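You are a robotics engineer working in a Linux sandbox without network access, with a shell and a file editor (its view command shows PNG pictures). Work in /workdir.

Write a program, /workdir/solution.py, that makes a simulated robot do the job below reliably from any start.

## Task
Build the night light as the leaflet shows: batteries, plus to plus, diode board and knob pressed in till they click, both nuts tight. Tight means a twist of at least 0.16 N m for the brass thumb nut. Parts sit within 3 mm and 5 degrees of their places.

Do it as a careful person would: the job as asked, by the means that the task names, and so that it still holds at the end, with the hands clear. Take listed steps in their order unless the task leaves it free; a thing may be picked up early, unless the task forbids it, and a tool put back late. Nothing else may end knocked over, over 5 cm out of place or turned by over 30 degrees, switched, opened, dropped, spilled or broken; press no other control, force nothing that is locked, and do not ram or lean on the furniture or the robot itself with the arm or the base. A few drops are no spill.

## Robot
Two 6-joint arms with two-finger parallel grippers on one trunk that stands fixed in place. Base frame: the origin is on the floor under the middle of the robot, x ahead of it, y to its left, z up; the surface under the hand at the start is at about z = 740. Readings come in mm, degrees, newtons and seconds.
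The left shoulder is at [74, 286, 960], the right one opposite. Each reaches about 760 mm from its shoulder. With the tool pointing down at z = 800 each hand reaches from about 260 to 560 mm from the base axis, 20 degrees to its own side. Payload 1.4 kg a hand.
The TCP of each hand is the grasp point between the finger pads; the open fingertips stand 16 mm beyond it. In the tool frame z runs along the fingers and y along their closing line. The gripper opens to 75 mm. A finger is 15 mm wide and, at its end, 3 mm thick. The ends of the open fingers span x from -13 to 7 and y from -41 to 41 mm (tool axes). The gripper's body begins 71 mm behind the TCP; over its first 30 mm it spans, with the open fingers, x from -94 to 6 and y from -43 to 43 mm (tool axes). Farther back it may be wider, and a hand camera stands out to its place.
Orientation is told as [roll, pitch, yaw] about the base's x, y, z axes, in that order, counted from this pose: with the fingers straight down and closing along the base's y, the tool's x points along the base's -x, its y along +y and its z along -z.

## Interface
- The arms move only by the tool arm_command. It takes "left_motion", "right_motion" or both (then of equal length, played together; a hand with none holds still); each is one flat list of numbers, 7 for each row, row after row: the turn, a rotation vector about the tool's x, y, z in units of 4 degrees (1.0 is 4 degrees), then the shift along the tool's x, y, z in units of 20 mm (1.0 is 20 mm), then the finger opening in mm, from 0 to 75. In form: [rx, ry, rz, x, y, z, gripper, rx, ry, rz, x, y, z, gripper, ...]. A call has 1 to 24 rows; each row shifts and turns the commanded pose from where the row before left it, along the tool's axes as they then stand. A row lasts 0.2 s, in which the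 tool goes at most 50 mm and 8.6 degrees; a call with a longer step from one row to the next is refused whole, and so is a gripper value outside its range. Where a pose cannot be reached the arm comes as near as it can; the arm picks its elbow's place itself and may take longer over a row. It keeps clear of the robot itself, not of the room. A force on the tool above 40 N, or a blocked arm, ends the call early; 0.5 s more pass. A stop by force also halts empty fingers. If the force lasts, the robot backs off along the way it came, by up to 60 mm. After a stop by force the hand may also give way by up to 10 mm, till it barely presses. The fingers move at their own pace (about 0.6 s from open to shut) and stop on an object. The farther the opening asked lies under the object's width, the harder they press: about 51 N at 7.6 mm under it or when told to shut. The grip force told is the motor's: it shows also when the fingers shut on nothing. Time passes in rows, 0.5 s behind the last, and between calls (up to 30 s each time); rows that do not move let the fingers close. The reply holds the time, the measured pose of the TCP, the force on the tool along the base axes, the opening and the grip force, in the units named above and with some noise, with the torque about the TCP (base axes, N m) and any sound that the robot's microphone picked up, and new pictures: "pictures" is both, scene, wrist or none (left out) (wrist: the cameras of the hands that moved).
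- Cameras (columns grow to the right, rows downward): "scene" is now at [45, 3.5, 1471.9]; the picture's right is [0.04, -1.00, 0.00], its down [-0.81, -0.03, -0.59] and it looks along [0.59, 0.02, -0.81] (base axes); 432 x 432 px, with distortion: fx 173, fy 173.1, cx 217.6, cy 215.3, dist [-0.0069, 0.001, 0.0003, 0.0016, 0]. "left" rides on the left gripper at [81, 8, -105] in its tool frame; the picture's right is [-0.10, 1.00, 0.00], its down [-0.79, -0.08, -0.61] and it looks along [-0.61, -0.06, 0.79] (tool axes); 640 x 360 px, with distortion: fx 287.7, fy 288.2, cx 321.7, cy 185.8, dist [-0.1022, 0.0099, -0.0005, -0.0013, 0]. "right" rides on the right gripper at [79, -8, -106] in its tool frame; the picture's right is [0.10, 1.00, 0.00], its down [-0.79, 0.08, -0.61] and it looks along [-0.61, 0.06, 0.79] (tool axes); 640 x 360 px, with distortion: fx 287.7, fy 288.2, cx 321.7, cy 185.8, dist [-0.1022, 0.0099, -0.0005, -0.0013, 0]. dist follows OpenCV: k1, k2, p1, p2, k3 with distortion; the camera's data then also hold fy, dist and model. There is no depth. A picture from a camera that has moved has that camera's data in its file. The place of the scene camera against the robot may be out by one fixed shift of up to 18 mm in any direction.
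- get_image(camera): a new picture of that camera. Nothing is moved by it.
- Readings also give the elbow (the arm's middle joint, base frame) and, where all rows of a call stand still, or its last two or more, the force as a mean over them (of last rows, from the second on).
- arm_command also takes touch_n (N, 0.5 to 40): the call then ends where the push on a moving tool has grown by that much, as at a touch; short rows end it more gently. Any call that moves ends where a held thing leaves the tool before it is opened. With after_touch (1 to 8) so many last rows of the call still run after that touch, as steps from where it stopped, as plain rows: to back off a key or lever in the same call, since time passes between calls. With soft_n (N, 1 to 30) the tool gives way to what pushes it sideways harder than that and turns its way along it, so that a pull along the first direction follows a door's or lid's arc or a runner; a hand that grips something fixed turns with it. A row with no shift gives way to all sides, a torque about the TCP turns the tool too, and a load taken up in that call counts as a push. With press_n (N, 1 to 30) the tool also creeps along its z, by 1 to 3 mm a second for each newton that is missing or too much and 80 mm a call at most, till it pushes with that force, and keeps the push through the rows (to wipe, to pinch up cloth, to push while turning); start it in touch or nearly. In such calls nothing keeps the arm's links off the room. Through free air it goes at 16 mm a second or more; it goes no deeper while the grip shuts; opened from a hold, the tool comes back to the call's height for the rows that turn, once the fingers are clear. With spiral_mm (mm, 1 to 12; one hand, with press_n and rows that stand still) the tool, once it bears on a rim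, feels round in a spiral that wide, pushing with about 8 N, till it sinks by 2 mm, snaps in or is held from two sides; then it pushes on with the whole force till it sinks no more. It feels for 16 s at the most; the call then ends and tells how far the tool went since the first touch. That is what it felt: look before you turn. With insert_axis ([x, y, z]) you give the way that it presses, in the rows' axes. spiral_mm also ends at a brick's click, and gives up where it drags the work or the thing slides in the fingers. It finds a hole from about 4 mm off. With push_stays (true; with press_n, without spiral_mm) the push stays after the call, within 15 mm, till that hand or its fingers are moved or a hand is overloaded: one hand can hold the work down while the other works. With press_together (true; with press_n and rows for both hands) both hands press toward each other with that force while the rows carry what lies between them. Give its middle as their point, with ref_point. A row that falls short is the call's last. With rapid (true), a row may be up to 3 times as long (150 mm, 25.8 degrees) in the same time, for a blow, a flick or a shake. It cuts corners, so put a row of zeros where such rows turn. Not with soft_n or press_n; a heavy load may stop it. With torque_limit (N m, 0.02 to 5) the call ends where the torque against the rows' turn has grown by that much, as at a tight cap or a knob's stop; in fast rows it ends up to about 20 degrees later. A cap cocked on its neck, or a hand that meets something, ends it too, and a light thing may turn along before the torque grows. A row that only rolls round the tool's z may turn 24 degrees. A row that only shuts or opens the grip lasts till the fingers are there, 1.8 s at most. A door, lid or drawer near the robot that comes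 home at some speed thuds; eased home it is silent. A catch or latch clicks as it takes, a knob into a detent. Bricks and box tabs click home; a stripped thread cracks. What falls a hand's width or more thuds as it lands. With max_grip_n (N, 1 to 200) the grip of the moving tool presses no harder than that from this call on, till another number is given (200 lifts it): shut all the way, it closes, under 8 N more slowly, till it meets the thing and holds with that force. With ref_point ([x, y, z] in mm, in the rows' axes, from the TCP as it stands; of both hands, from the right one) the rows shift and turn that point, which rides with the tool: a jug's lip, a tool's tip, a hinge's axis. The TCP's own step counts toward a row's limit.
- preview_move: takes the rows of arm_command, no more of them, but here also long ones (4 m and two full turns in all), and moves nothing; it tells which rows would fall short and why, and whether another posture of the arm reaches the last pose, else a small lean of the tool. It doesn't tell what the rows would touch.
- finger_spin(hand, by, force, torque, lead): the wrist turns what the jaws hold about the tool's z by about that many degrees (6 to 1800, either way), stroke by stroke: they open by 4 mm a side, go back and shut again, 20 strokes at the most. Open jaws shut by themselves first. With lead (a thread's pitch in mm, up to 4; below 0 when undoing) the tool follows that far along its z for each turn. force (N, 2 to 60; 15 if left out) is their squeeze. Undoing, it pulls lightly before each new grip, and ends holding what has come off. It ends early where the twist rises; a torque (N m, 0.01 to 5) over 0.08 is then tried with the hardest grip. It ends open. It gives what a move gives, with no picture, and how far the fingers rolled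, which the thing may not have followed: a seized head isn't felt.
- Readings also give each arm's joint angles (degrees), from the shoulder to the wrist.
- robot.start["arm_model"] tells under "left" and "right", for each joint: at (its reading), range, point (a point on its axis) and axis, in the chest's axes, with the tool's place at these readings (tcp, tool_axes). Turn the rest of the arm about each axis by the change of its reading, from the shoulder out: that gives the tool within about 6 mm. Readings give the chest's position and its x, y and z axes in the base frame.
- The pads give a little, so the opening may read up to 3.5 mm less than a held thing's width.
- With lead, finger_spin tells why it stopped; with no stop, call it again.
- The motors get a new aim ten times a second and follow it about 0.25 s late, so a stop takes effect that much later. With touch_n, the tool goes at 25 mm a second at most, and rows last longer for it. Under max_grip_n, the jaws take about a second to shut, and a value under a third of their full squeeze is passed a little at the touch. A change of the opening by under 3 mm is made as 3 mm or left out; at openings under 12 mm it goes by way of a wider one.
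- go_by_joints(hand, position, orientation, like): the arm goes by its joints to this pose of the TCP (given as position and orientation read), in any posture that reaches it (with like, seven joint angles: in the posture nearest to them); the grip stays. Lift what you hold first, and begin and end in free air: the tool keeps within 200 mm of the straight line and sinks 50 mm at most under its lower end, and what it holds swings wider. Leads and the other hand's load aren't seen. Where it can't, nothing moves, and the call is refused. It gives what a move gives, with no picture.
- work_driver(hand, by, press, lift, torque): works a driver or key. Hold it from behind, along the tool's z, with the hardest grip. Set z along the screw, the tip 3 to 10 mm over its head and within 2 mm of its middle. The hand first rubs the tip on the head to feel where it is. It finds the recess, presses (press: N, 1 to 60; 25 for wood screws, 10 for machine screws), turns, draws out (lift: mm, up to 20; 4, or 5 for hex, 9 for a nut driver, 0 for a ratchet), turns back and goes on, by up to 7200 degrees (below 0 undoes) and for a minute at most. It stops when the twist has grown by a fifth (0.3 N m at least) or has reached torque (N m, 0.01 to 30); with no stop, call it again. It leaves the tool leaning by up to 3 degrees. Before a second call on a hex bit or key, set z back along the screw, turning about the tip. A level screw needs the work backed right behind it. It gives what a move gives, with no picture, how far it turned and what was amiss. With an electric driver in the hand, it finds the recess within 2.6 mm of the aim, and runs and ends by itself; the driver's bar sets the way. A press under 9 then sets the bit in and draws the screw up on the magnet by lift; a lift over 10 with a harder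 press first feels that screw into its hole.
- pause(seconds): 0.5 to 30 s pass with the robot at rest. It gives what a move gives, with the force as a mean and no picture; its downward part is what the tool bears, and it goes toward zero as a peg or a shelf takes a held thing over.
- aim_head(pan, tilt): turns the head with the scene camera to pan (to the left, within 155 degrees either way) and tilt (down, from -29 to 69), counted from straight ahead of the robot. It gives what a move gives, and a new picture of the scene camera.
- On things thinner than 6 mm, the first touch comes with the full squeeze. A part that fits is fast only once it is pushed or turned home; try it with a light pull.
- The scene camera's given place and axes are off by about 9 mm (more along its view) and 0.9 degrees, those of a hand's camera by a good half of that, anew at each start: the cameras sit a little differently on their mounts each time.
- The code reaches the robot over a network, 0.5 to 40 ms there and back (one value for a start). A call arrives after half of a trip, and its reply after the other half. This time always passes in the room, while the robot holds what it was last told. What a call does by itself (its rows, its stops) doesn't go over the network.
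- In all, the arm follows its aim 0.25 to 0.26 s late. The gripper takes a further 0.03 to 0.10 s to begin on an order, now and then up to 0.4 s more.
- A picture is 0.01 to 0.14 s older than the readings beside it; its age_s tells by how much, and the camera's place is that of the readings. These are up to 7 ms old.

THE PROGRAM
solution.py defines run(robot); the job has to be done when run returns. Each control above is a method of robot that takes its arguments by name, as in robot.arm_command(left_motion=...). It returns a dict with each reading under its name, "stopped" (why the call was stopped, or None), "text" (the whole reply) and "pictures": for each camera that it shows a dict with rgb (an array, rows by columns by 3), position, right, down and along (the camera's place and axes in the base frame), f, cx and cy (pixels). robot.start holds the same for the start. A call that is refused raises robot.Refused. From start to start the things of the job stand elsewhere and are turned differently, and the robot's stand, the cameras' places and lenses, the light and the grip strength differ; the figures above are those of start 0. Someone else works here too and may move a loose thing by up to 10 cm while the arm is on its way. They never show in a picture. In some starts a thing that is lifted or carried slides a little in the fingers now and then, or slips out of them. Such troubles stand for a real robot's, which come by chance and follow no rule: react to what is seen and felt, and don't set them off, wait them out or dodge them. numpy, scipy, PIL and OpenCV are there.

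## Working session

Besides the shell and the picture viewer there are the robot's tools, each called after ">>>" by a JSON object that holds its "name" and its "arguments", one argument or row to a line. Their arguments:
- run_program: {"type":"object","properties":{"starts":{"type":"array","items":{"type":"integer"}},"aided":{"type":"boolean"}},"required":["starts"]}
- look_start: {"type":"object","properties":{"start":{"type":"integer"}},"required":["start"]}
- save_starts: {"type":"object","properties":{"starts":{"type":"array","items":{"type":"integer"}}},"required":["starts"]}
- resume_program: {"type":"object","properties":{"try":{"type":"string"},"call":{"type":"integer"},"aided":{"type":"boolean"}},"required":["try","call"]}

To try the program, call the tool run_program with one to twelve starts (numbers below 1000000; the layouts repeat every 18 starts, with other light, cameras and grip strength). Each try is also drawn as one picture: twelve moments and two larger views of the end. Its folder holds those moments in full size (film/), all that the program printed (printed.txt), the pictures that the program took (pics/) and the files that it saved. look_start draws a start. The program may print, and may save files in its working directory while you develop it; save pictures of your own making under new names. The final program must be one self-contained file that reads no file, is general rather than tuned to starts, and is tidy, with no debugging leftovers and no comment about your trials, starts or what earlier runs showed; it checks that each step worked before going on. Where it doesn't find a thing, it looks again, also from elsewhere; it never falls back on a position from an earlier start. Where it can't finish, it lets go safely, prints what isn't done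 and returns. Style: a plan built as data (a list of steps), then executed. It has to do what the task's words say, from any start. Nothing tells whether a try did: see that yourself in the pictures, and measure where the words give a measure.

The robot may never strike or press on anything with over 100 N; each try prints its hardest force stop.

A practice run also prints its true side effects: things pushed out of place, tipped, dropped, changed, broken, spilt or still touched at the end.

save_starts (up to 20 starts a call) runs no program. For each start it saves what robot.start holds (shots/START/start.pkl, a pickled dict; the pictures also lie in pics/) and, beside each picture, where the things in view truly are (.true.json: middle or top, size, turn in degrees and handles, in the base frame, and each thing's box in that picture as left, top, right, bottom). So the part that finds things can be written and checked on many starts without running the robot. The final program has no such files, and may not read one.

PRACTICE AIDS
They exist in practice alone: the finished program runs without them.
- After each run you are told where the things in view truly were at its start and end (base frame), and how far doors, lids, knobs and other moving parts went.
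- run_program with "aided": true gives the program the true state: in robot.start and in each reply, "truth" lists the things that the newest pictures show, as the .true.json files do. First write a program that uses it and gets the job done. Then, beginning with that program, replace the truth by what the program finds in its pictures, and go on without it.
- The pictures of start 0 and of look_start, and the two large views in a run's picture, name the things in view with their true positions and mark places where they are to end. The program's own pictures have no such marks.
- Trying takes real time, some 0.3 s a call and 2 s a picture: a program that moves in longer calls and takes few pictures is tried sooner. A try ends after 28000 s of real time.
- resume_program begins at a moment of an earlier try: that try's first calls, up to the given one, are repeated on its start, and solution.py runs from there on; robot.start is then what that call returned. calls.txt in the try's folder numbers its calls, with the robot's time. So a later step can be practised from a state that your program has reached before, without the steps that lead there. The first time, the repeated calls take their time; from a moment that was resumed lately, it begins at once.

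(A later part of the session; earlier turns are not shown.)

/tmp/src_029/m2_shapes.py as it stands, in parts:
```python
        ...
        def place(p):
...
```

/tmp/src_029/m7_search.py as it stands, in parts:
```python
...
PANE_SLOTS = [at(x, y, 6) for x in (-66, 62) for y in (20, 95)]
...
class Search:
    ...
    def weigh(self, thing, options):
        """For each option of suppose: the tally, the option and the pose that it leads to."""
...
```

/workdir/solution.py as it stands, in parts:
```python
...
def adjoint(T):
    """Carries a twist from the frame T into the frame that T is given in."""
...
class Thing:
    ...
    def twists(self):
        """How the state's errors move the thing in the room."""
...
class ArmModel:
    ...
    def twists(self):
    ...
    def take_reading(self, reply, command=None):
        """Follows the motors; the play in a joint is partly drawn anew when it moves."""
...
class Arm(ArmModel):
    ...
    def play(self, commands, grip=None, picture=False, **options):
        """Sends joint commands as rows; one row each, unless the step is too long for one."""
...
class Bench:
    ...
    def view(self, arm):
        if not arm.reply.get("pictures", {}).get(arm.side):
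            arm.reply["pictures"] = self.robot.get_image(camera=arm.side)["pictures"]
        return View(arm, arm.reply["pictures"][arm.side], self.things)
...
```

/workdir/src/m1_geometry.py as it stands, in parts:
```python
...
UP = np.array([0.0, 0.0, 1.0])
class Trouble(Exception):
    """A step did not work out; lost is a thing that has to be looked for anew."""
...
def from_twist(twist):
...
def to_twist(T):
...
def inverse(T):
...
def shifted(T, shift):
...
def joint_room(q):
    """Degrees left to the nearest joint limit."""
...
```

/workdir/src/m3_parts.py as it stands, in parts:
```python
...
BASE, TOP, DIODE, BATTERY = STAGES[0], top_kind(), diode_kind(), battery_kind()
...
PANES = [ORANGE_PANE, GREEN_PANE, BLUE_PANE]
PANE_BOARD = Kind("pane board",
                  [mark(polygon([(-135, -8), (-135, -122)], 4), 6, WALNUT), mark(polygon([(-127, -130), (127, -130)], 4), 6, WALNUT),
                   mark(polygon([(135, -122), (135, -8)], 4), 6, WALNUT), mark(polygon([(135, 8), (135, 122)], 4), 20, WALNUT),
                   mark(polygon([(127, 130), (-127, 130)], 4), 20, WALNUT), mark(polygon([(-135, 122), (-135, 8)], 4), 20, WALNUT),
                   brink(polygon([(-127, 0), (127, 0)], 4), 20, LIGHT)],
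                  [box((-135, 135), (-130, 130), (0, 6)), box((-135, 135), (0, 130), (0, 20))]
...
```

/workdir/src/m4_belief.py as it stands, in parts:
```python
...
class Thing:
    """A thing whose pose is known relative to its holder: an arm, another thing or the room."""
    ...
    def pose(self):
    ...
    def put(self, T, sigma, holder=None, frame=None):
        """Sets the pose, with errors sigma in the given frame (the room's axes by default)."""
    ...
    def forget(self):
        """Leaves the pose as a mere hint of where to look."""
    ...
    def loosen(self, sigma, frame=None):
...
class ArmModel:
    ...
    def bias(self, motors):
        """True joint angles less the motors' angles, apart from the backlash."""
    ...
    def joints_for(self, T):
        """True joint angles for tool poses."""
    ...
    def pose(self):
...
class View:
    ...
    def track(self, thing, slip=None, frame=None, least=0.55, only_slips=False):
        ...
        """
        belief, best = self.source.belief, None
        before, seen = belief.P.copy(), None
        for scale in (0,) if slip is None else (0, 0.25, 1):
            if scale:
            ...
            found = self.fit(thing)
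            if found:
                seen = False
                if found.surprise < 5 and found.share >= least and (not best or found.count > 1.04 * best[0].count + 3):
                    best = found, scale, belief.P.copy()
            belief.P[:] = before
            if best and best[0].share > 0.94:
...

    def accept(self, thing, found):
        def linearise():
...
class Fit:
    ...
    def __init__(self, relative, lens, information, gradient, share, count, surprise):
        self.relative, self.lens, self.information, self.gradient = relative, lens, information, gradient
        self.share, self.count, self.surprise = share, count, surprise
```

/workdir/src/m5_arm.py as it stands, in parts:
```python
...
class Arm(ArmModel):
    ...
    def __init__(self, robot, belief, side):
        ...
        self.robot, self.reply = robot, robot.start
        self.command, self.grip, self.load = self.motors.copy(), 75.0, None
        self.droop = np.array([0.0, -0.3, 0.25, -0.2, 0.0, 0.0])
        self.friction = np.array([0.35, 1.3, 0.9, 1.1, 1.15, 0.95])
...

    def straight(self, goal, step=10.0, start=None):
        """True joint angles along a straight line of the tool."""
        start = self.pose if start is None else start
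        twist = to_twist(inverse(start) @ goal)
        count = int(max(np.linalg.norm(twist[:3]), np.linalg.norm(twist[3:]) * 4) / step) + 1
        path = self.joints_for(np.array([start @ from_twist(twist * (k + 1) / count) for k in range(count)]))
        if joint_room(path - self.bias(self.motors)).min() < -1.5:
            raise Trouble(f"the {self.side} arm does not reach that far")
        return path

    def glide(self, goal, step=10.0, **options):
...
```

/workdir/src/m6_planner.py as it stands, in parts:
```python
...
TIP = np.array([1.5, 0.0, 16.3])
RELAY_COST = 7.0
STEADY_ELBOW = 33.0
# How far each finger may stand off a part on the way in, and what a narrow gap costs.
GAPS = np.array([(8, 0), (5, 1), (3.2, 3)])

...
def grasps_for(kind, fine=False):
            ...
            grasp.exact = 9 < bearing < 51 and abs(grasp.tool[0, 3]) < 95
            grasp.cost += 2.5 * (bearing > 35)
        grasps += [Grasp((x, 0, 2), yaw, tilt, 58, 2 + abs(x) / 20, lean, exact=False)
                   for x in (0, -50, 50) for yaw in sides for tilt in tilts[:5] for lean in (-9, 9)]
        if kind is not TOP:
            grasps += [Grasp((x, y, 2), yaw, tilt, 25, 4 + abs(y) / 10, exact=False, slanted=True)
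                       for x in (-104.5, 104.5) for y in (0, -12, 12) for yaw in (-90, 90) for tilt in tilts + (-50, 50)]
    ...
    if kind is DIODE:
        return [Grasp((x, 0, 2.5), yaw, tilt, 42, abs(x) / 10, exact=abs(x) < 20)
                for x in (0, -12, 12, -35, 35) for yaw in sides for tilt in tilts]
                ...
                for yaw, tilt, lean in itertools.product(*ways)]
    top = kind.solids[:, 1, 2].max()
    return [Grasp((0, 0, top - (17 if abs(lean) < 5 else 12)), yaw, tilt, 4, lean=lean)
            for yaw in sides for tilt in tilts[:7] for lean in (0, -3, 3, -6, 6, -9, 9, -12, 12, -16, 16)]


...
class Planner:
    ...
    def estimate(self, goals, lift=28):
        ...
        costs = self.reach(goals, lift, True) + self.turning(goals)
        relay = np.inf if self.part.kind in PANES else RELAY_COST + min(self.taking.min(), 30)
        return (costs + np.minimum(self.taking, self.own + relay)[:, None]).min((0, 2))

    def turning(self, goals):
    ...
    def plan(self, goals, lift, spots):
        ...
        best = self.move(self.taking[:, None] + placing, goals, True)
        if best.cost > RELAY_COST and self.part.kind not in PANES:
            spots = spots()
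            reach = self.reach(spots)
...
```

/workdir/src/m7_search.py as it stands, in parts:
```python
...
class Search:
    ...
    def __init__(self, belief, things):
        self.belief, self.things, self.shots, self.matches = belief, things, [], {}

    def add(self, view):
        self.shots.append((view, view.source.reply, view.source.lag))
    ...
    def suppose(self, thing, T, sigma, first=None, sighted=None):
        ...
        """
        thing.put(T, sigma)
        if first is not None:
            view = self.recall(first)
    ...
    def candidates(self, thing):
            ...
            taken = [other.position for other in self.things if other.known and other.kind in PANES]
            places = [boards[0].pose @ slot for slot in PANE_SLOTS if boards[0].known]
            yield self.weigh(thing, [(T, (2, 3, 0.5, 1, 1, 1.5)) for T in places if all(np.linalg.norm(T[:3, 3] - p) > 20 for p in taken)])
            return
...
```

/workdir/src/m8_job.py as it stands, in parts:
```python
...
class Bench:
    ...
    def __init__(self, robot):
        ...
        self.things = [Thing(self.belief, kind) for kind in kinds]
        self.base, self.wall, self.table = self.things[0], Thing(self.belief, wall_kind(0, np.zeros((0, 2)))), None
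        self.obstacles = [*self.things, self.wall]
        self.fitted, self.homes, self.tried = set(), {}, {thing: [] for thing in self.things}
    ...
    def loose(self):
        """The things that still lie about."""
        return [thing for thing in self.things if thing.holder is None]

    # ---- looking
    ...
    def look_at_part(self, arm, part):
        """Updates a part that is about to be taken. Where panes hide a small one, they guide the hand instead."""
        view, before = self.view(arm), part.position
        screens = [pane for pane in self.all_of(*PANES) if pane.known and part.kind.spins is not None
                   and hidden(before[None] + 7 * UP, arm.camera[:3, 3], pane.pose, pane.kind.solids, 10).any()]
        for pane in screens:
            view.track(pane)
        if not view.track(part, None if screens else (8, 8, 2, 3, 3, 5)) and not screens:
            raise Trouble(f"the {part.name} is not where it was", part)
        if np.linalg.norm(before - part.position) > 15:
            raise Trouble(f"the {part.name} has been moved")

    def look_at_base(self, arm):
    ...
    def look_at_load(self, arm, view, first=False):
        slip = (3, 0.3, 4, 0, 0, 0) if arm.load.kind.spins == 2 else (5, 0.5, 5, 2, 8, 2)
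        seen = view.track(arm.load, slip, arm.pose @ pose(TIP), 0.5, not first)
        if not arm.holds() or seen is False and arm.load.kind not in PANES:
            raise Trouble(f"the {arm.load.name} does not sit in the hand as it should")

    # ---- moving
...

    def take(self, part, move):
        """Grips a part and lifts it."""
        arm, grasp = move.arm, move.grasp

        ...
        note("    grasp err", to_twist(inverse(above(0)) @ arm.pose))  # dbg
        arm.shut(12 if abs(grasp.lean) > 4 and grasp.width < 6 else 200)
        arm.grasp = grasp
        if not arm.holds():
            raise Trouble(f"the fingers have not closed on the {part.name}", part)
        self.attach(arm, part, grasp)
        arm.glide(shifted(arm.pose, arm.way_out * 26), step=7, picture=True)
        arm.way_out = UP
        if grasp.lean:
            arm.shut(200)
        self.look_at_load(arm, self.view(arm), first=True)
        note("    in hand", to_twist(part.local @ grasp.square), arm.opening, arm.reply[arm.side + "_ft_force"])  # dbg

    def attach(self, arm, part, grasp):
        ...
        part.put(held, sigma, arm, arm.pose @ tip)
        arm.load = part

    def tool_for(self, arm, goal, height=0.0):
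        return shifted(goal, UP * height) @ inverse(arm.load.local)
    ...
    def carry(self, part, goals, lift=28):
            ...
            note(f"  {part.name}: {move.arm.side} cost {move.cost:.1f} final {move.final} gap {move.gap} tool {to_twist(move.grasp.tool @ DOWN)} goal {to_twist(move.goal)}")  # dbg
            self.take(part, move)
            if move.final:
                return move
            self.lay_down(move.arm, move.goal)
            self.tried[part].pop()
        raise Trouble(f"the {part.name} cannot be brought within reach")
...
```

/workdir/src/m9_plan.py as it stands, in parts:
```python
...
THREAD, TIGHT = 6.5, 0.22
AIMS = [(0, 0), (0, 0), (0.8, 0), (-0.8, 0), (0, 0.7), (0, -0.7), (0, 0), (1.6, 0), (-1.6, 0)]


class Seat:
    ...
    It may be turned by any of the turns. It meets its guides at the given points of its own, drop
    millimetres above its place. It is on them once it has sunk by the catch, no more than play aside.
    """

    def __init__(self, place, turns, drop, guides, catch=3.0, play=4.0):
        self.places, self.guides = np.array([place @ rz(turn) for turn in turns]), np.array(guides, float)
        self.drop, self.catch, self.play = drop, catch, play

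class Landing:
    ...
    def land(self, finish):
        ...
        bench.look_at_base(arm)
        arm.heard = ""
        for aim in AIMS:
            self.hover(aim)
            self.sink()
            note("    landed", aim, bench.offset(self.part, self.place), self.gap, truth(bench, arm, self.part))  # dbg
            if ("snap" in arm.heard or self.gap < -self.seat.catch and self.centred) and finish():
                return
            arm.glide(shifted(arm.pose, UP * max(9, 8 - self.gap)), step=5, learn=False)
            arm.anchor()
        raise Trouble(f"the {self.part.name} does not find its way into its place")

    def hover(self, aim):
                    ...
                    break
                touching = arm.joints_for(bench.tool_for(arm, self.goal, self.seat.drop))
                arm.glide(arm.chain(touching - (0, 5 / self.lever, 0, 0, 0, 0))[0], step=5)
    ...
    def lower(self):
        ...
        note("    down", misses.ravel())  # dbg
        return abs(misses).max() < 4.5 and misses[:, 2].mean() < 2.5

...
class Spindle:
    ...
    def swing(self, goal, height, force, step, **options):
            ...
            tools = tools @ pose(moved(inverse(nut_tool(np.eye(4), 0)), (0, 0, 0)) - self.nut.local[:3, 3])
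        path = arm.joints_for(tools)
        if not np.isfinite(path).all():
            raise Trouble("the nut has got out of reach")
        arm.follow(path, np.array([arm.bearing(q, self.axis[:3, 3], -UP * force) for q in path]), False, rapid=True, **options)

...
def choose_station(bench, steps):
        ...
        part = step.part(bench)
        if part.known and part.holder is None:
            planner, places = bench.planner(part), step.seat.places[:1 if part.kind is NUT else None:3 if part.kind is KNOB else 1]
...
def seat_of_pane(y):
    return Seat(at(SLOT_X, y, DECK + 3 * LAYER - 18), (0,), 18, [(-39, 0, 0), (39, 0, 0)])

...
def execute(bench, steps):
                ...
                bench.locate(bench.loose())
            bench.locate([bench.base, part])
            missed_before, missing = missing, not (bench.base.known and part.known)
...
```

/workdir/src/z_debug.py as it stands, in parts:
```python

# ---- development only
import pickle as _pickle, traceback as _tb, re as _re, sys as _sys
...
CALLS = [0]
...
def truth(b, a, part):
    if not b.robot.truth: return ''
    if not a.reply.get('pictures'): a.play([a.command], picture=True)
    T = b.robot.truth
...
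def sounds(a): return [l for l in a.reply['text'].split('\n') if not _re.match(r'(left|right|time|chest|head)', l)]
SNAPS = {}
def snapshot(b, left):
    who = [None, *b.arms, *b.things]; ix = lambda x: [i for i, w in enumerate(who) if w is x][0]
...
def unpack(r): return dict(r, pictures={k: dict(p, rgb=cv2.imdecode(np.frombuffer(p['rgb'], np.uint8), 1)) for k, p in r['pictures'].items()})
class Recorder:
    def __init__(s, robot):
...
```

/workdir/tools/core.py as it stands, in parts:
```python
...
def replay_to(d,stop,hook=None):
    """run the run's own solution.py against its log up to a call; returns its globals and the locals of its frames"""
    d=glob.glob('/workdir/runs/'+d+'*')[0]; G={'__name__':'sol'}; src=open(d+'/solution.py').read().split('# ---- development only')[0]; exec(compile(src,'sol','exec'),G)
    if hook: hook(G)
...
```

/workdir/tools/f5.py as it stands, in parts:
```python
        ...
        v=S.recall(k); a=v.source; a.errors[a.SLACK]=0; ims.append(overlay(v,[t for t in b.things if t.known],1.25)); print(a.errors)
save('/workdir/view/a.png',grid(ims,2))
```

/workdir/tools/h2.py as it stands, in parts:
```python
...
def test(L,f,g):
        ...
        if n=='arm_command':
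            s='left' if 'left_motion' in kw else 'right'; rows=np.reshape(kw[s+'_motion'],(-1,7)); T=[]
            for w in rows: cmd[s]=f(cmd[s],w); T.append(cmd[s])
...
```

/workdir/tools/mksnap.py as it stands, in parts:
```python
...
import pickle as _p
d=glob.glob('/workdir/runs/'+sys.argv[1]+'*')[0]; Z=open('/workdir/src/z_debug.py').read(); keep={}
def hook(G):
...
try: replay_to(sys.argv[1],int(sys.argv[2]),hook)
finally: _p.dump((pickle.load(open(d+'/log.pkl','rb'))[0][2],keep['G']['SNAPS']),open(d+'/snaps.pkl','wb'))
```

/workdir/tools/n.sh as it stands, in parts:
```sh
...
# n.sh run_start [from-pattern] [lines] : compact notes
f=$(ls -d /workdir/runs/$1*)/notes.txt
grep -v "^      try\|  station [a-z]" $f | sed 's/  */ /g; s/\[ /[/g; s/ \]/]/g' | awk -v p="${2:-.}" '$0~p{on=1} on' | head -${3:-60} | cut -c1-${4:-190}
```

```bash
cd /workdir && cat > /tmp/p9.py <<'E'
import sys; sys.path.insert(0,'tools')
from sub import sub
sub('m4','''        belief, best = self.source.belief, None
        before, seen = belief.P.copy(), None
''','''        belief, best, plain = self.source.belief, None, None
        before, seen = belief.P.copy(), None
''','''            if found:
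                seen = False
                if found.surprise < 5 and found.share >= least and (not best or found.count > 1.04 * best[0].count + 3):
                    best = found, scale, belief.P.copy()
''','''            if found:
                seen = False
                if found.surprise < 5 and found.share >= least and (not best or found.beats(best[0])):
                    best = found, scale, belief.P.copy()
''','best, plain = self.source.belief, None, None','best = self.source.belief, None',
'''        self.share, self.count, self.surprise = share, count, surprise
''','''        self.share, self.count, self.surprise = share, count, surprise

    def beats(self, other):
        """Whether it matches clearly more edges than another fit, and leaves clearly fewer unmatched."""
        return self.count > 1.04 * other.count + 3 and 1 - self.share < 0.75 * (1 - other.share)
''')
sub('m5','''    def straight(self, goal, step=10.0, start=None):
        """True joint angles along a straight line of the tool."""
        start = self.pose if start is None else start
        twist = to_twist(inverse(start) @ goal)
        count = int(max(np.linalg.norm(twist[:3]), np.linalg.norm(twist[3:]) * 4) / step) + 1
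        path = self.joints_for(np.array([start @ from_twist(twist * (k + 1) / count) for k in range(count)]))
        if joint_room(path - self.bias(self.motors)).min() < -1.5:
            raise Trouble(f"the {self.side} arm does not reach that far")
        return path
''','''    def reaching(self, T):
        """True joint angles for tool poses that have to be within reach."""
        joints = self.joints_for(T)
        if joint_room(joints - self.bias(self.motors)).min() < -1.5:
            raise Trouble(f"the {self.side} arm does not reach that far")
        return joints

    def straight(self, goal, step=10.0):
        """True joint angles along a straight line of the tool."""
        start = self.pose
        twist = to_twist(inverse(start) @ goal)
        count = int(max(np.linalg.norm(twist[:3]), np.linalg.norm(twist[3:]) * 4) / step) + 1
        return self.reaching(np.array([start @ from_twist(twist * (k + 1) / count) for k in range(count)]))
''')
sub('m9','touching = arm.joints_for(bench.tool_for','touching = arm.reaching(bench.tool_for',
'''        path = arm.joints_for(tools)
        if not np.isfinite(path).all():
            raise Trouble("the nut has got out of reach")
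''','''        path = arm.reaching(tools)
''')
E
python3 /tmp/p9.py; grep -n "start=" src/*.py; cat /tmp/s24.txt /tmp/s32.txt
```

```text
== first battery, plus to plus try 0 call 0 t 0
== first battery, plus to plus try 0 call 0 t 0
```

```bash
cd /workdir && cat > /tmp/p10.py <<'E'
import sys; sys.path.insert(0,'tools')
from sub import sub
s=open('src/m4_belief.py').read()
a=s.index("        belief, best = self.source.belief, None\n"); b=s.index("    def accept(self")
s=s[:a]+'''        belief, best = self.source.belief, None
        before, seen = belief.P.copy(), None
        for scale in (0,) if slip is None else (0, 0.25, 1):
            if scale:
                thing.loosen(np.multiply(slip, scale), frame)
            found = self.fit(thing)
            if found:
                seen = False
                if found.surprise < 5 and (not best or found.beats(best[0])):
                    best = found, scale, belief.P.copy()
            belief.P[:] = before
            if best and best[0].share > 0.94:
                break
        note(f"    [{CALLS[0]}] {thing.name} {bool(best and best[0].share >= least) or seen}", best and f"{best[0].share:.2f}/{best[0].count}/{best[0].surprise:.1f} slip {best[1]}", "" if best or not found else f"{found.share:.2f}/{found.count}/{found.surprise:.1f}")  # dbg
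        if not best or best[0].share < least:
            return seen
        if best[1] or not only_slips:
            belief.P[:] = best[2]
            self.accept(thing, best[0])
        return True

'''+s[b:]
open('src/m4_belief.py','w').write(s)
E
python3 /tmp/p10.py; sleep 200; cat /tmp/s24.txt /tmp/s32.txt
```

```text
== first battery, plus to plus try 0 call 0 t 0
== second battery, plus to plus try 0 call 91 t 186
== diode board try 0 call 128 t 243
== walnut frame try 0 call 156 t 291
== white frame try 0 call 190 t 352
== top plate try 0 call 223 t 411
== top plate try 1 call 291 t 503
== first nut try 0 call 332 t 572
== second nut try 0 call 446 t 778
== knob try 0 call 567 t 984
== knob try 1 call 569 t 1001
== orange pane try 0 call 610 t 1066
== green pane try 0 call 785 t 1245
== first battery, plus to plus try 0 call 0 t 0
== second battery, plus to plus try 0 call 121 t 258
== diode board try 0 call 154 t 305
== diode board try 1 call 372 t 538
== walnut frame try 0 call 415 t 603
== walnut frame try 1 call 614 t 900
== white frame try 0 call 659 t 970
== top plate try 0 call 698 t 1033
== top plate try 1 call 707 t 1055
== first nut try 0 call 747 t 1120
== second nut try 0 call 849 t 1293
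== knob try 0 call 968 t 1489
== knob try 1 call 971 t 1502
== orange pane try 0 call 1017 t 1581
== green pane try 0 call 1051 t 1626
== green pane try 1 call 1056 t 1641
== green pane try 2 call 1059 t 1646
```

```bash
cd /workdir && cat > tools/rs.py <<'E'
from core import *
import core, io, contextlib as _c
Z=open('/workdir/src/z_debug.py').read(); ZS=Z[Z.index('SNAPS = {}'):Z.index('class Recorder')]
def rundir(run): return glob.glob('/workdir/runs/'+run+'*')[0]
def from_snap(run,stop,hook=None,verbose=False):
    """replays the run's own code from the last snapshot before stop; returns globals, bench"""
    d=rundir(run); G={'__name__':'sol','_pickle':pickle}; exec(compile(open(d+'/solution.py').read().split('# ---- development only')[0],'sol','exec'),G); exec(ZS,G)
    G['note']=(lambda *a:print(*a,file=sys.stderr)) if verbose else (lambda *a:None); G['CALLS']=[0]; G['sounds']=lambda a:''; G['snapshot']=lambda *a:None
    G['truth']=lambda b,a,p:(a.reply.get('pictures') or a.play([a.command],picture=True)) and '' if b.robot.log[0][2].get('truth') else ''
    if hook: hook(G)
    start,snaps=pickle.load(open(d+'/snaps.pkl','rb')); notes=open(d+'/notes.txt').read()
    import re; firsts=[int(x) for x in re.findall(r'try 0 call (\d+)',notes)]
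    call=max(c for c in snaps if c<stop and c in firsts); R=Replay(d,stop); R.n=call
    b,left=G['restore'](R,G['unpack'](start),snaps[call])
    try:
        with _c.redirect_stdout(io.StringIO()): G['execute'](b,list(G['PLAN'])[-left:])
    except EndOfLog: pass
    return G,b,R
def current(run,call):
    """bench of the current source at a snapshot"""
    d=rundir(run); G=vars(core); G['_pickle']=pickle; exec(ZS,G); start,snaps=pickle.load(open(d+'/snaps.pkl','rb')); R=Replay(d); R.n=call
    return G['restore'](R,G['unpack'](start),snaps[call])[0],R
def feed(b,R,to):
    """gives the arms the logged readings up to a call"""
    while R.n<to:
        R.n+=1; n,kw,r=R.log[R.n]
        if isinstance(r,str): continue
        side=kw.get('hand') or kw.get('camera') or ('left' if 'left_motion' in kw else 'right'); a=b.arms[side=='right']
        if n=='get_image': a.reply['pictures']=R.get(R.n)['pictures']
        else: a.reply=R.get(R.n); a.take_reading(a.reply)
    return a
E
cat > tools/ovl.py <<'E'
# ovl.py run cols scale crop|- call... : replays the run's own solution and draws the belief after the looks at these calls
from rs import *
run,cols,sc=sys.argv[1],int(sys.argv[2]),float(sys.argv[3]); crop=None if sys.argv[4]=='-' else [int(x) for x in sys.argv[4].split(',')]
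calls=[int(a) for a in sys.argv[5:]]; ims={}
def hook(G):
    tr=G['View'].track
    def track(v,thing,*a,**k):
        r=tr(v,thing,*a,**k); n=v.source.robot.n
        if n in calls:
            o=overlay(v,[t for t in v.things if t.known],sc,crop); cv2.putText(o,str(n),(2,12),0,.45,(255,0,0),1); ims[n]=o
        return r
    G['View'].track=track
for n in sorted(calls)[::-1]:
    if n not in ims: from_snap(run,n,hook)
save('/workdir/view/a.png',grid([ims[n] for n in calls if n in ims],cols))
E
cat > tools/i1.py <<'E'
# i1.py run stop : belief changes at each look
from rs import *
def hook(G):
    tr=G['View'].track
    def track(v,thing,*a,**k):
        arm=v.source; base=v.things[0]
        def st(): return np.r_[to_twist(inverse(base.pose)@arm.load.pose) if arm.load else np.zeros(6)]
        s0=st(); r=tr(v,thing,*a,**k)
        if r is not None and arm.load and thing.name!='diode board':
            A=arm.load.twists()-base.twists(); A=adjoint(inverse(arm.load.pose))@A; sd=np.sqrt(np.diag(A@arm.belief.P@A.T))
            print(arm.robot.n,thing.name[:5],r,'rel',st(),'d',st()-s0,'sd',sd,'base',to_twist(base.pose)[[0,1,2,5]],file=sys.stderr)
        return r
    G['View'].track=track
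from_snap(sys.argv[1],int(sys.argv[2]),hook)
E
time python3 tools/i1.py 030_start24 291 2>&1 | sed 's/  */ /g; s/\[ /[/g'
```

```text
231 top p True rel [321.19 -117.41 36. -0.3 0.92 -177.02] d [0.18 0.04 0.01 -0.19 0.85 0.11] sd [1.34 1.36 0.82 0.53 0.24 0.26] base [362.57 1.18 743.62 90.6 ]
234 base True rel [1.92 2.54 68.89 0.88 -0.32 0.89] d [1.44 0.05 -0.37 0.17 -0.02 0.63] sd [0.57 0.26 0.66 0.51 0.22 0.16] base [362.65 0.66 743.64 90.26]
234 top p True rel [1.92 2.54 68.89 0.88 -0.32 0.89] d [0. 0. 0. 0. 0. 0.] sd [0.57 0.26 0.66 0.51 0.22 0.16] base [362.65 0.66 743.64 90.26]
236 base True rel [-2.66 -3.21 61.94 -0.87 0.6 -0.1 ] d [-0.48 0.32 -0.03 0.02 -0.01 -0.27] sd [0.56 0.26 0.65 0.51 0.22 0.15] base [362.6 0.84 743.63 90.38]
236 top p True rel [-2.66 -3.21 61.94 -0.87 0.6 -0.1 ] d [0. 0. 0. 0. 0. 0.] sd [0.56 0.26 0.65 0.51 0.22 0.15] base [362.6 0.84 743.63 90.38]
240 base True rel [-0.89 -1.73 61.99 -0.37 0.37 0.2 ] d [0.87 0.26 -0.4 0.15 -0.08 0.24] sd [0.55 0.25 0.63 0.51 0.22 0.14] base [362.6 0.74 743.64 90.29]
240 top p True rel [-0.89 -1.73 61.99 -0.37 0.37 0.2 ] d [0. 0. 0. 0. 0. 0.] sd [0.55 0.25 0.63 0.51 0.22 0.14] base [362.6 0.74 743.64 90.29]
244 base True rel [-2.62 -1.98 62.4 -0.26 0.87 -0. ] d [-0.77 0.18 0.07 0.04 0.12 0.09] sd [0.55 0.25 0.64 0.51 0.22 0.14] base [362.58 0.91 743.65 90.25]
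244 top p True rel [-2.62 -1.98 62.4 -0.26 0.87 -0. ] d [0. 0. 0. 0. 0. 0.] sd [0.55 0.25 0.64 0.51 0.22 0.14] base [362.58 0.91 743.65 90.25]
246 base True rel [-2.44 -2.32 62.4 -0.34 0.84 -0.12] d [-0.09 -0.11 -0.05 0. -0.01 -0.08] sd [0.53 0.24 0.61 0.51 0.22 0.13] base [362.48 0.98 743.65 90.28]
246 top p True rel [-2.44 -2.32 62.4 -0.34 0.84 -0.12] d [0. 0. 0. 0. 0. 0.] sd [0.53 0.24 0.61 0.51 0.22 0.13] base [362.48 0.98 743.65 90.28]
250 base True rel [1.95 -0.74 46.3 0.94 -0.47 0.17] d [0.8 -1.87 -0.35 -0.05 0.11 0.65] sd [1.37 0.29 0.99 0.52 0.29 0.16] base [362.39 0.96 743.66 90.09]
250 top p True rel [1.66 -0.85 48.34 0.79 1.53 0.23] d [-0.29 -0.11 2.04 -0.15 2.01 0.05] sd [1.42 0.29 1.03 0.45 0.29 0.16] base [362.39 0.96 743.66 90.09]
253 base True rel [2.64 -0.98 34.92 -0.03 -0.41 0.33] d [2.1 1.36 -0.45 0.14 -0.55 0.02] sd [1.5 0.22 1. 0.46 0.27 0.13] base [362.41 1.03 743.64 90.05]
253 top p True rel [2.68 -1.09 37.4 -0.31 2.19 0.39] d [0.04 -0.1 2.48 -0.28 2.6 0.06] sd [1.51 0.23 0.99 0.45 0.27 0.13] base [362.42 1.02 743.64 90.05]
257 base True rel [-2.12 -3.94 61.49 -0.8 1.02 0.08] d [-1.69 -0.58 0.62 -0.15 0.19 0.03] sd [0.67 0.28 0.82 0.43 0.23 0.15] base [362.23 1.43 743.64 89.99]
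257 top p True rel [-2.12 -3.94 61.49 -0.8 1.02 0.08] d [0. 0. 0. 0. 0. 0.] sd [0.67 0.28 0.82 0.43 0.23 0.15] base [362.23 1.43 743.64 89.99]
263 base True rel [-2.33 -0.24 61.53 0.32 1. -0.16] d [-0.32 1.52 -0.63 0.19 -0.06 -0.12] sd [0.65 0.26 0.79 0.43 0.23 0.14] base [362.49 1.55 743.66 90.01]
263 top p True rel [-2.33 -0.24 61.53 0.32 1. -0.16] d [0. 0. 0. 0. 0. 0.] sd [0.65 0.26 0.79 0.43 0.23 0.14] base [362.49 1.55 743.66 90.01]
269 base True rel [-0.46 -3.91 61.68 -0.39 0.56 0.89] d [0.94 -1.67 -0.21 -0.01 0.01 0.9 ] sd [0.67 0.33 0.8 0.44 0.24 0.18] base [360.97 0.71 743.67 89.14]
269 top p True rel [-0.46 -3.91 61.68 -0.39 0.56 0.89] d [0. 0. 0. 0. 0. 0.] sd [0.67 0.33 0.8 0.44 0.24 0.18] base [360.97 0.71 743.67 89.14]
275 base True rel [-1.07 -3.09 61.67 0.04 0.88 0.49] d [1.1 -1.55 -0.27 -0.07 -0.02 0.54] sd [0.65 0.3 0.8 0.43 0.24 0.16] base [360.18 0.16 743.69 88.76]
275 top p True rel [-1.07 -3.09 61.67 0.04 0.88 0.49] d [0. 0. 0. 0. 0. 0.] sd [0.65 0.3 0.8 0.43 0.24 0.16] base [360.18 0.16 743.69 88.76]
280 base True rel [-0.55 2.62 52.24 1.48 0.21 -1.1 ] d [-0.91 1.82 -0.68 0.1 -0.1 -0.78] sd [0.69 0.27 0.97 0.45 0.26 0.15] base [360.37 0.25 743.7 89.07]
280 top p True rel [-0.55 2.62 52.24 1.48 0.21 -1.1 ] d [0. 0. 0. 0. 0. 0.] sd [0.69 0.27 0.97 0.45 0.26 0.15] base [360.37 0.25 743.7 89.07]
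284 base True rel [-1.07 -0.09 59.32 -0.4 0.33 -0.66] d [-0.1 2.48 -0.26 0.05 -0.02 -0.84] sd [0.68 0.33 0.87 0.44 0.25 0.17] base [362.53 0.27 743.71 89.89]
284 top p True rel [-1.07 -0.09 59.32 -0.4 0.33 -0.66] d [0. 0. 0. 0. 0. 0.] sd [0.68 0.33 0.87 0.44 0.25 0.17] base [362.53 0.27 743.71 89.89]
288 base True rel [-0.94 -0.79 59.04 -0.53 0.25 0.17] d [-0.66 0.35 -0.11 0.04 0.02 0.17] sd [0.65 0.29 0.84 0.44 0.25 0.15] base [362.57 0.69 743.71 89.72]
288 top p True rel [-0.94 -0.79 59.04 -0.53 0.25 0.17] d [0. 0. 0. 0. 0. 0.] sd [0.65 0.29 0.84 0.44 0.25 0.15] base [362.57 0.69 743.71 89.72]
291 base False rel [-0.72 -0.96 59.08 -0.59 0.14 0.05] d [0. 0. 0. 0. 0. 0.] sd [0.73 0.47 0.84 0.44 0.25 0.16] base [362.57 0.69 743.71 89.72]
real	0m28.024s
user	0m27.131s
sys	0m1.521s
```

```bash
cd /workdir && python3 tools/ovl.py 030_start24 5 3 340,0,440,200 246 250 263 275 284
```

```text
(no output)
```

View /workdir/view/a.png

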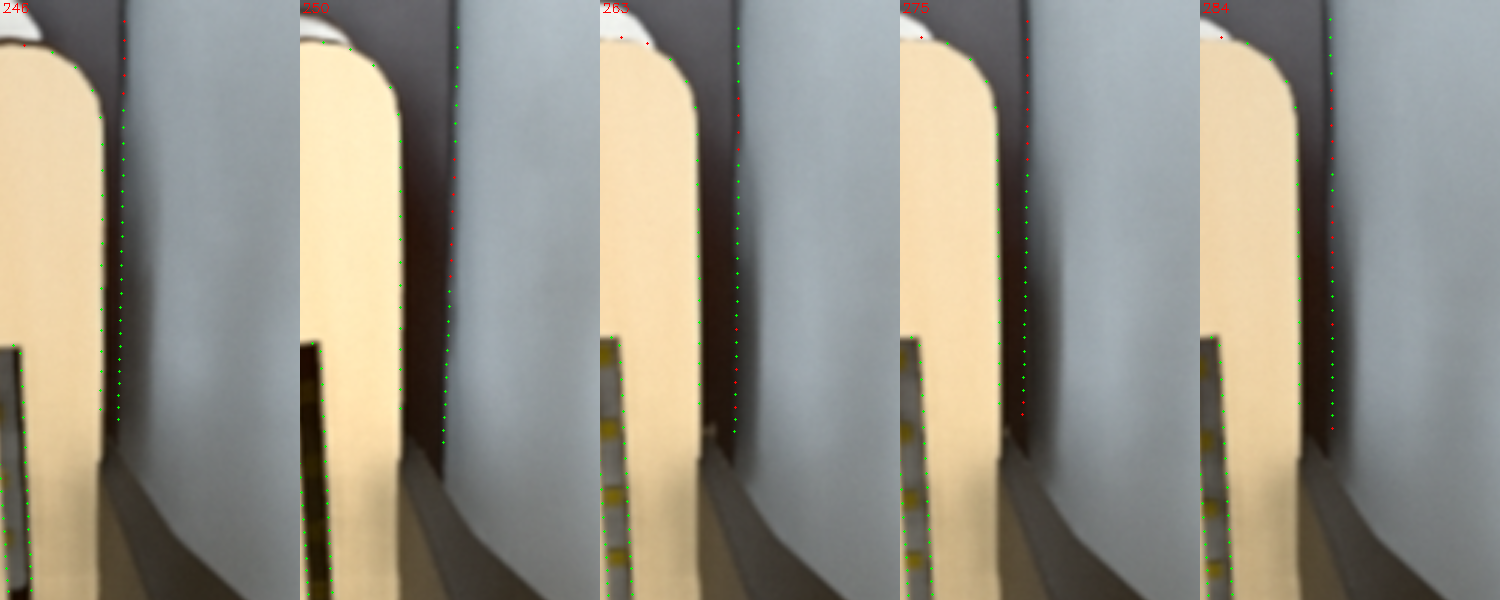

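```bash
cd /workdir && cat > /tmp/p11.py <<'E'
import sys; sys.path.insert(0,'tools')
from sub import sub
sub('m6','''RELAY_COST = 7.0
''','''RELAY_COST = 7.0
# How far the pane board is drawn when a pane stands beyond the reach of an upright hand.
DRAW = np.array([-40.0, 0.0, 0.0])
''','''            grasp.cost += 2.5 * (bearing > 35)
''','''            grasp.cost += 2.5 * (bearing > 35)
            if kind is TOP:
                # The plate hides the base, but for the end that the camera sees beyond it.
                grasp.cost += 0.4 * max(11 - min(grasp.bearing((x, 0, -45)) for x in (-125, 125)), 0)
''','Grasp((x, 0, 2.5), yaw, tilt, 42,','Grasp((x, 0, 4), yaw, tilt, 42,',
'''    top = kind.solids[:, 1, 2].max()
    return [Grasp((0, 0, top - (17 if abs(lean) < 5 else 12)), yaw, tilt, 4, lean=lean)
            for yaw in sides for tilt in tilts[:7] for lean in (0, -3, 3, -6, 6, -9, 9, -12, 12, -16, 16)]
''','''    grasps = [Grasp((x, 0, 0.72 * kind.high[2] - 3), yaw, tilt, 4, abs(x) / 10) for x in (0, -8, 8) for yaw in sides for tilt in tilts]
    for grasp in grasps:
        grasp.cost += 0.5 * max(10 - min(grasp.bearing((x, 0, 18)) for x in (-46, 46)), 0)
    return grasps + [Grasp((0, 0, kind.high[2] - 15), yaw, tilt, 4, lean=lean, exact=False)
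                     for yaw in sides for tilt in tilts[:5] for lean in (-5, 5, -9, 9, -13, 13, -18, 18)]
''',
'''        relay = np.inf if self.part.kind in PANES else RELAY_COST + min(self.taking.min(), 30)
        return (costs + np.minimum(self.taking, self.own + relay)[:, None]).min((0, 2))
''','''        later = min(self.taking.min(), 30)
        if self.part.kind in PANES:
            later = np.array([reach_costs(arm, shifted(self.part.pose, DRAW), self.grasps, False)[0] for arm in self.arms])
        return (costs + np.minimum(self.taking, self.own + RELAY_COST + later)[:, None]).min((0, 2))
''',
'''        if best.cost > RELAY_COST and self.part.kind not in PANES:
''','''        if self.part.kind in PANES:
            if not np.isfinite(best.cost):
                best = self.move(self.taking[:, None], shifted(self.part.pose, DRAW)[None], False)
        elif best.cost > RELAY_COST:
''')
sub('m7','''        thing.put(T, sigma)
        if first is not None:''','''        thing.put(T, sigma, self.board if thing.kind in PANES else None)
        if first is not None:''',
'''        self.belief, self.things, self.shots, self.matches = belief, things, [], {}
''','''        self.belief, self.things, self.shots, self.matches = belief, things, [], {}
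        self.board = next(thing for thing in things if thing.kind is PANE_BOARD)
''',
'''            places = [boards[0].pose @ slot for slot in PANE_SLOTS if boards[0].known]
            yield self.weigh(thing, [(T, (2, 3, 0.5, 1, 1, 1.5)) for T in places''','''            places = [self.board.pose @ slot for slot in PANE_SLOTS if self.board.known]
            yield self.weigh(thing, [(T, (0.8, 0.8, 0.3, 0.6, 0.6, 0.4)) for T in places''')
sub('m8','''        self.base, self.wall, self.table = self.things[0], Thing(self.belief, wall_kind(0, np.zeros((0, 2)))), None
''','''        self.base, self.board = self.all_of(BASE, PANE_BOARD)
        self.wall, self.table = Thing(self.belief, wall_kind(0, np.zeros((0, 2)))), None
''','''        return [thing for thing in self.things if thing.holder is None]
''','''        return [thing for thing in self.things if thing.holder in (None, self.board)]
''',
'''        """Updates a part that is about to be taken. Where panes hide a small one, they guide the hand instead."""
        view, before = self.view(arm), part.position
        screens = [pane for pane in self.all_of(*PANES) if pane.known and part.kind.spins is not None
                   and hidden(before[None] + 7 * UP, arm.camera[:3, 3], pane.pose, pane.kind.solids, 10).any()]
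        for pane in screens:
            view.track(pane)
        if not view.track(part, None if screens else (8, 8, 2, 3, 3, 5)) and not screens:
            raise Trouble(f"the {part.name} is not where it was", part)
        if np.linalg.norm(before - part.position) > 15:
            raise Trouble(f"the {part.name} has been moved")
''','''        """Updates a part that is about to be taken. The pane board guides the hand to its panes and to what they hide."""
        view, before = self.view(arm), part.position
        panes = [pane for pane in self.all_of(*PANES) if pane.holder is self.board]
        screened = part.kind.spins is not None and any(
            hidden(before[None] + 7 * UP, arm.camera[:3, 3], pane.pose, pane.kind.solids, 10).any() for pane in panes)
        if screened or part in panes:
            if view.track(self.board, ON_TABLE * 6) is False:
                raise Trouble("the pane board is not where it was", self.board)
            seen = {thing: view.track(thing, least=0.45) for thing in {*panes, part}}[part]
        else:
            seen = view.track(part, (8, 8, 2, 3, 3, 5))
        if not seen and not screened:
            raise Trouble(f"the {part.name} is not where it was", part)
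        if np.linalg.norm(before - part.position) > 15:
            raise Trouble(f"the {part.name} has been moved")
''',
'''        slip = (3, 0.3, 4, 0, 0, 0) if arm.load.kind.spins == 2 else (5, 0.5, 5, 2, 8, 2)
        seen = view.track(arm.load, slip, arm.pose @ pose(TIP), 0.5, not first)
        if not arm.holds() or seen is False and arm.load.kind not in PANES:
            raise Trouble(f"the {arm.load.name} does not sit in the hand as it should")
''','''        part, tip = arm.load, arm.pose @ pose(TIP)
        if part.kind in PANES:
            # Seen edge on, a pane would not betray a slip, so its pose is worked out afresh each time.
            part.put(arm.pose @ arm.taken, (1.5, 0.25, 0.8, 0.5, 1.5, 0.5), arm, tip)
            view.track(part, least=0.4)
        elif view.track(part, (3, 0.3, 4, 0, 0, 0) if part.kind.spins == 2 else (5, 0.5, 5, 2, 8, 2), tip, 0.4, not first) is False:
            raise Trouble(f"the {part.name} does not sit in the hand as it should")
        if not arm.holds():
            raise Trouble(f"the {part.name} has left the hand")
''',
'''    def take(self, part, move):
        """Grips a part and lifts it."""
''','''    def grip(self, part, move, force):
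        """Goes to a part and shuts the fingers on it."""
''','''        arm.shut(12 if abs(grasp.lean) > 4 and grasp.width < 6 else 200)
        arm.grasp = grasp
        if not arm.holds():
            raise Trouble(f"the fingers have not closed on the {part.name}", part)
        self.attach(arm, part, grasp)
        arm.glide(shifted(arm.pose, arm.way_out * 26), step=7, picture=True)
        arm.way_out = UP
        if grasp.lean:
            arm.shut(200)
        self.look_at_load(arm, self.view(arm), first=True)
        note("    in hand", to_twist(part.local @ grasp.square), arm.opening, arm.reply[arm.side + "_ft_force"])  # dbg
''','''        arm.shut(force)
        arm.grasp = grasp
        if not arm.holds():
            raise Trouble(f"the fingers have not closed on the {part.name}", part)

    def take(self, part, move):
        """Grips a part and lifts it."""
        arm = move.arm
        self.grip(part, move, 200)
        slotted, low = part.holder is self.board, arm.pose
        self.attach(arm, part, move.grasp)
        arm.glide(shifted(low, arm.way_out * 26), step=4 if slotted else 7, picture=True)
        arm.way_out = UP
        if slotted and self.view(arm).track(self.board, ON_TABLE * 3) is False:
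            arm.glide(low, step=4)
            self.let_go(arm, part.pose, ON_TABLE, self.board)
            raise Trouble(f"the board has come up with the {part.name}", self.board)
        self.look_at_load(arm, self.view(arm), first=True)
        note("    in hand", to_twist(part.local @ move.grasp.square), arm.opening, arm.reply[arm.side + "_ft_force"])  # dbg

    def draw_board(self, pane, move):
        """Draws the board nearer by a pane. Lifted by a leaning hand, the pane would jam in its slot."""
        arm = move.arm
        self.grip(pane, move, 20)
        arm.glide(move.goal @ move.grasp.square, step=4, learn=False)
        self.board.put(shifted(self.board.pose, move.goal[:3, 3] - pane.position), ON_TABLE * 3)
        arm.play([arm.resting()] * 2)
        arm.set_grip(24)
        arm.back_out()
        self.board.forget()
        self.locate([self.board])
''',
'''        arm.load = part

''','''        arm.load, arm.taken = part, part.local

''',
'''            self.take(part, move)
            if move.final:
                return move
            self.lay_down(move.arm, move.goal)
''','''            if part.kind in PANES and not move.final:
                self.draw_board(part, move)
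            else:
                self.take(part, move)
                if move.final:
                    return move
                self.lay_down(move.arm, move.goal)
''')
sub('m5','''        self.command, self.grip, self.load = self.motors.copy(), 75.0, None
''','''        self.command, self.grip, self.load, self.taken = self.motors.copy(), 75.0, None, None
''')
sub('m9','''AIMS = [(0, 0), (0, 0), (0.8, 0), (-0.8, 0), (0, 0.7), (0, -0.7), (0, 0), (1.6, 0), (-1.6, 0)]
''','''AIMS = np.array([(0, 0), (0, 0), (1, 0), (-1, 0), (0, 1), (0, -1), (2, 0), (-2, 0), (0, 0)])
''','''    millimetres above its place. It is on them once it has sunk by the catch, no more than play aside.
    """

    def __init__(self, place, turns, drop, guides, catch=3.0, play=4.0):
''','''    millimetres above its place. It is on them once it has sunk by the catch, no more than play aside.
    After a miss the aim is shifted by strides along and across the base.
    """

    def __init__(self, place, turns, drop, guides, catch=3.0, play=4.0, strides=(0.8, 0.7)):
''','self.drop, self.catch, self.play = drop, catch, play','self.drop, self.catch, self.play, self.aims = drop, catch, play, AIMS * strides',
'''        arm.heard = ""
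        for aim in AIMS:
''','''        arm.heard, failures = "", 0
        for aim in self.seat.aims:
''','''            if ("snap" in arm.heard or self.gap < -self.seat.catch and self.centred) and finish():
                return
            arm.glide(shifted(arm.pose, UP * max(9, 8 - self.gap)), step=5, learn=False)
            arm.anchor()
''','''            if "snap" in arm.heard or self.gap < -self.seat.catch and self.centred:
                if finish():
                    return
                failures += 1
            arm.glide(shifted(arm.pose, UP * max(9, 8 - self.gap)), step=5, learn=False)
            if failures == 3:
                break
            arm.anchor()
''','return abs(misses).max() < 4.5 and misses[:, 2].mean() < 2.5','return (abs(misses) < (4.5, 4.5, 9)).all() and misses[:, 2].mean() < 4.5',
'''(0,), 18, [(-39, 0, 0), (39, 0, 0)])''','''(0,), 18, [(-39, 0, 0), (39, 0, 0)], strides=(1.5, 0.6))''',
'if part.known and part.holder is None:','if part.known and part in bench.loose():',
'bench.locate([bench.base, part])','bench.locate([bench.base, bench.board, part])')
E
python3 /tmp/p11.py && sed -n 1,40p tools/e7.py
```

```text
from e6 import *
def note(*a): print(*a)
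import core; core.note=note
def prep(s):
    b,shots,tr=load(s); S=Search(b.belief,b.things)
    for a,r in shots:
        a.reply=r; a.take_reading(r); v=View(a,r['pictures'][a.side],b.things)
        if a.opening>28: v.track(Fingers(a))
        S.add(v)
    for k in range(len(S.shots)): S.recall(k).draw_mask()
    return b,S,tr
def err(t,tr):
    c=moved(t.pose,(t.kind.low+t.kind.high)/2); u=min([u for u in tr if NAMES[u['name']] is t.kind],key=lambda u:np.linalg.norm(c-u['centre']))
    return c-u['centre'],wrapped(yaw_of(t.pose)-u['yaw']),tilt_of(t.pose),u['tilt']
if __name__=='__main__':
  for s in map(int,sys.argv[1:]):
    b,S,tr=prep(s)
    for t,turns in zip(b.things[:3],((0,180),(0,90,180,270),(0,90))):
        t0=time.time(); G=S.guesses(t.kind,740,3); t1=time.time()
        o,T,tally=S.choose(t,[(T@rz(k),(50,50,.1,.05,.05,10),i) for T,i in G for k in turns]); S.suppose(t,*o)
        print(s,t.name,'%.1f %.1f'%(t1-t0,time.time()-t1),tally,err(t,tr))
```

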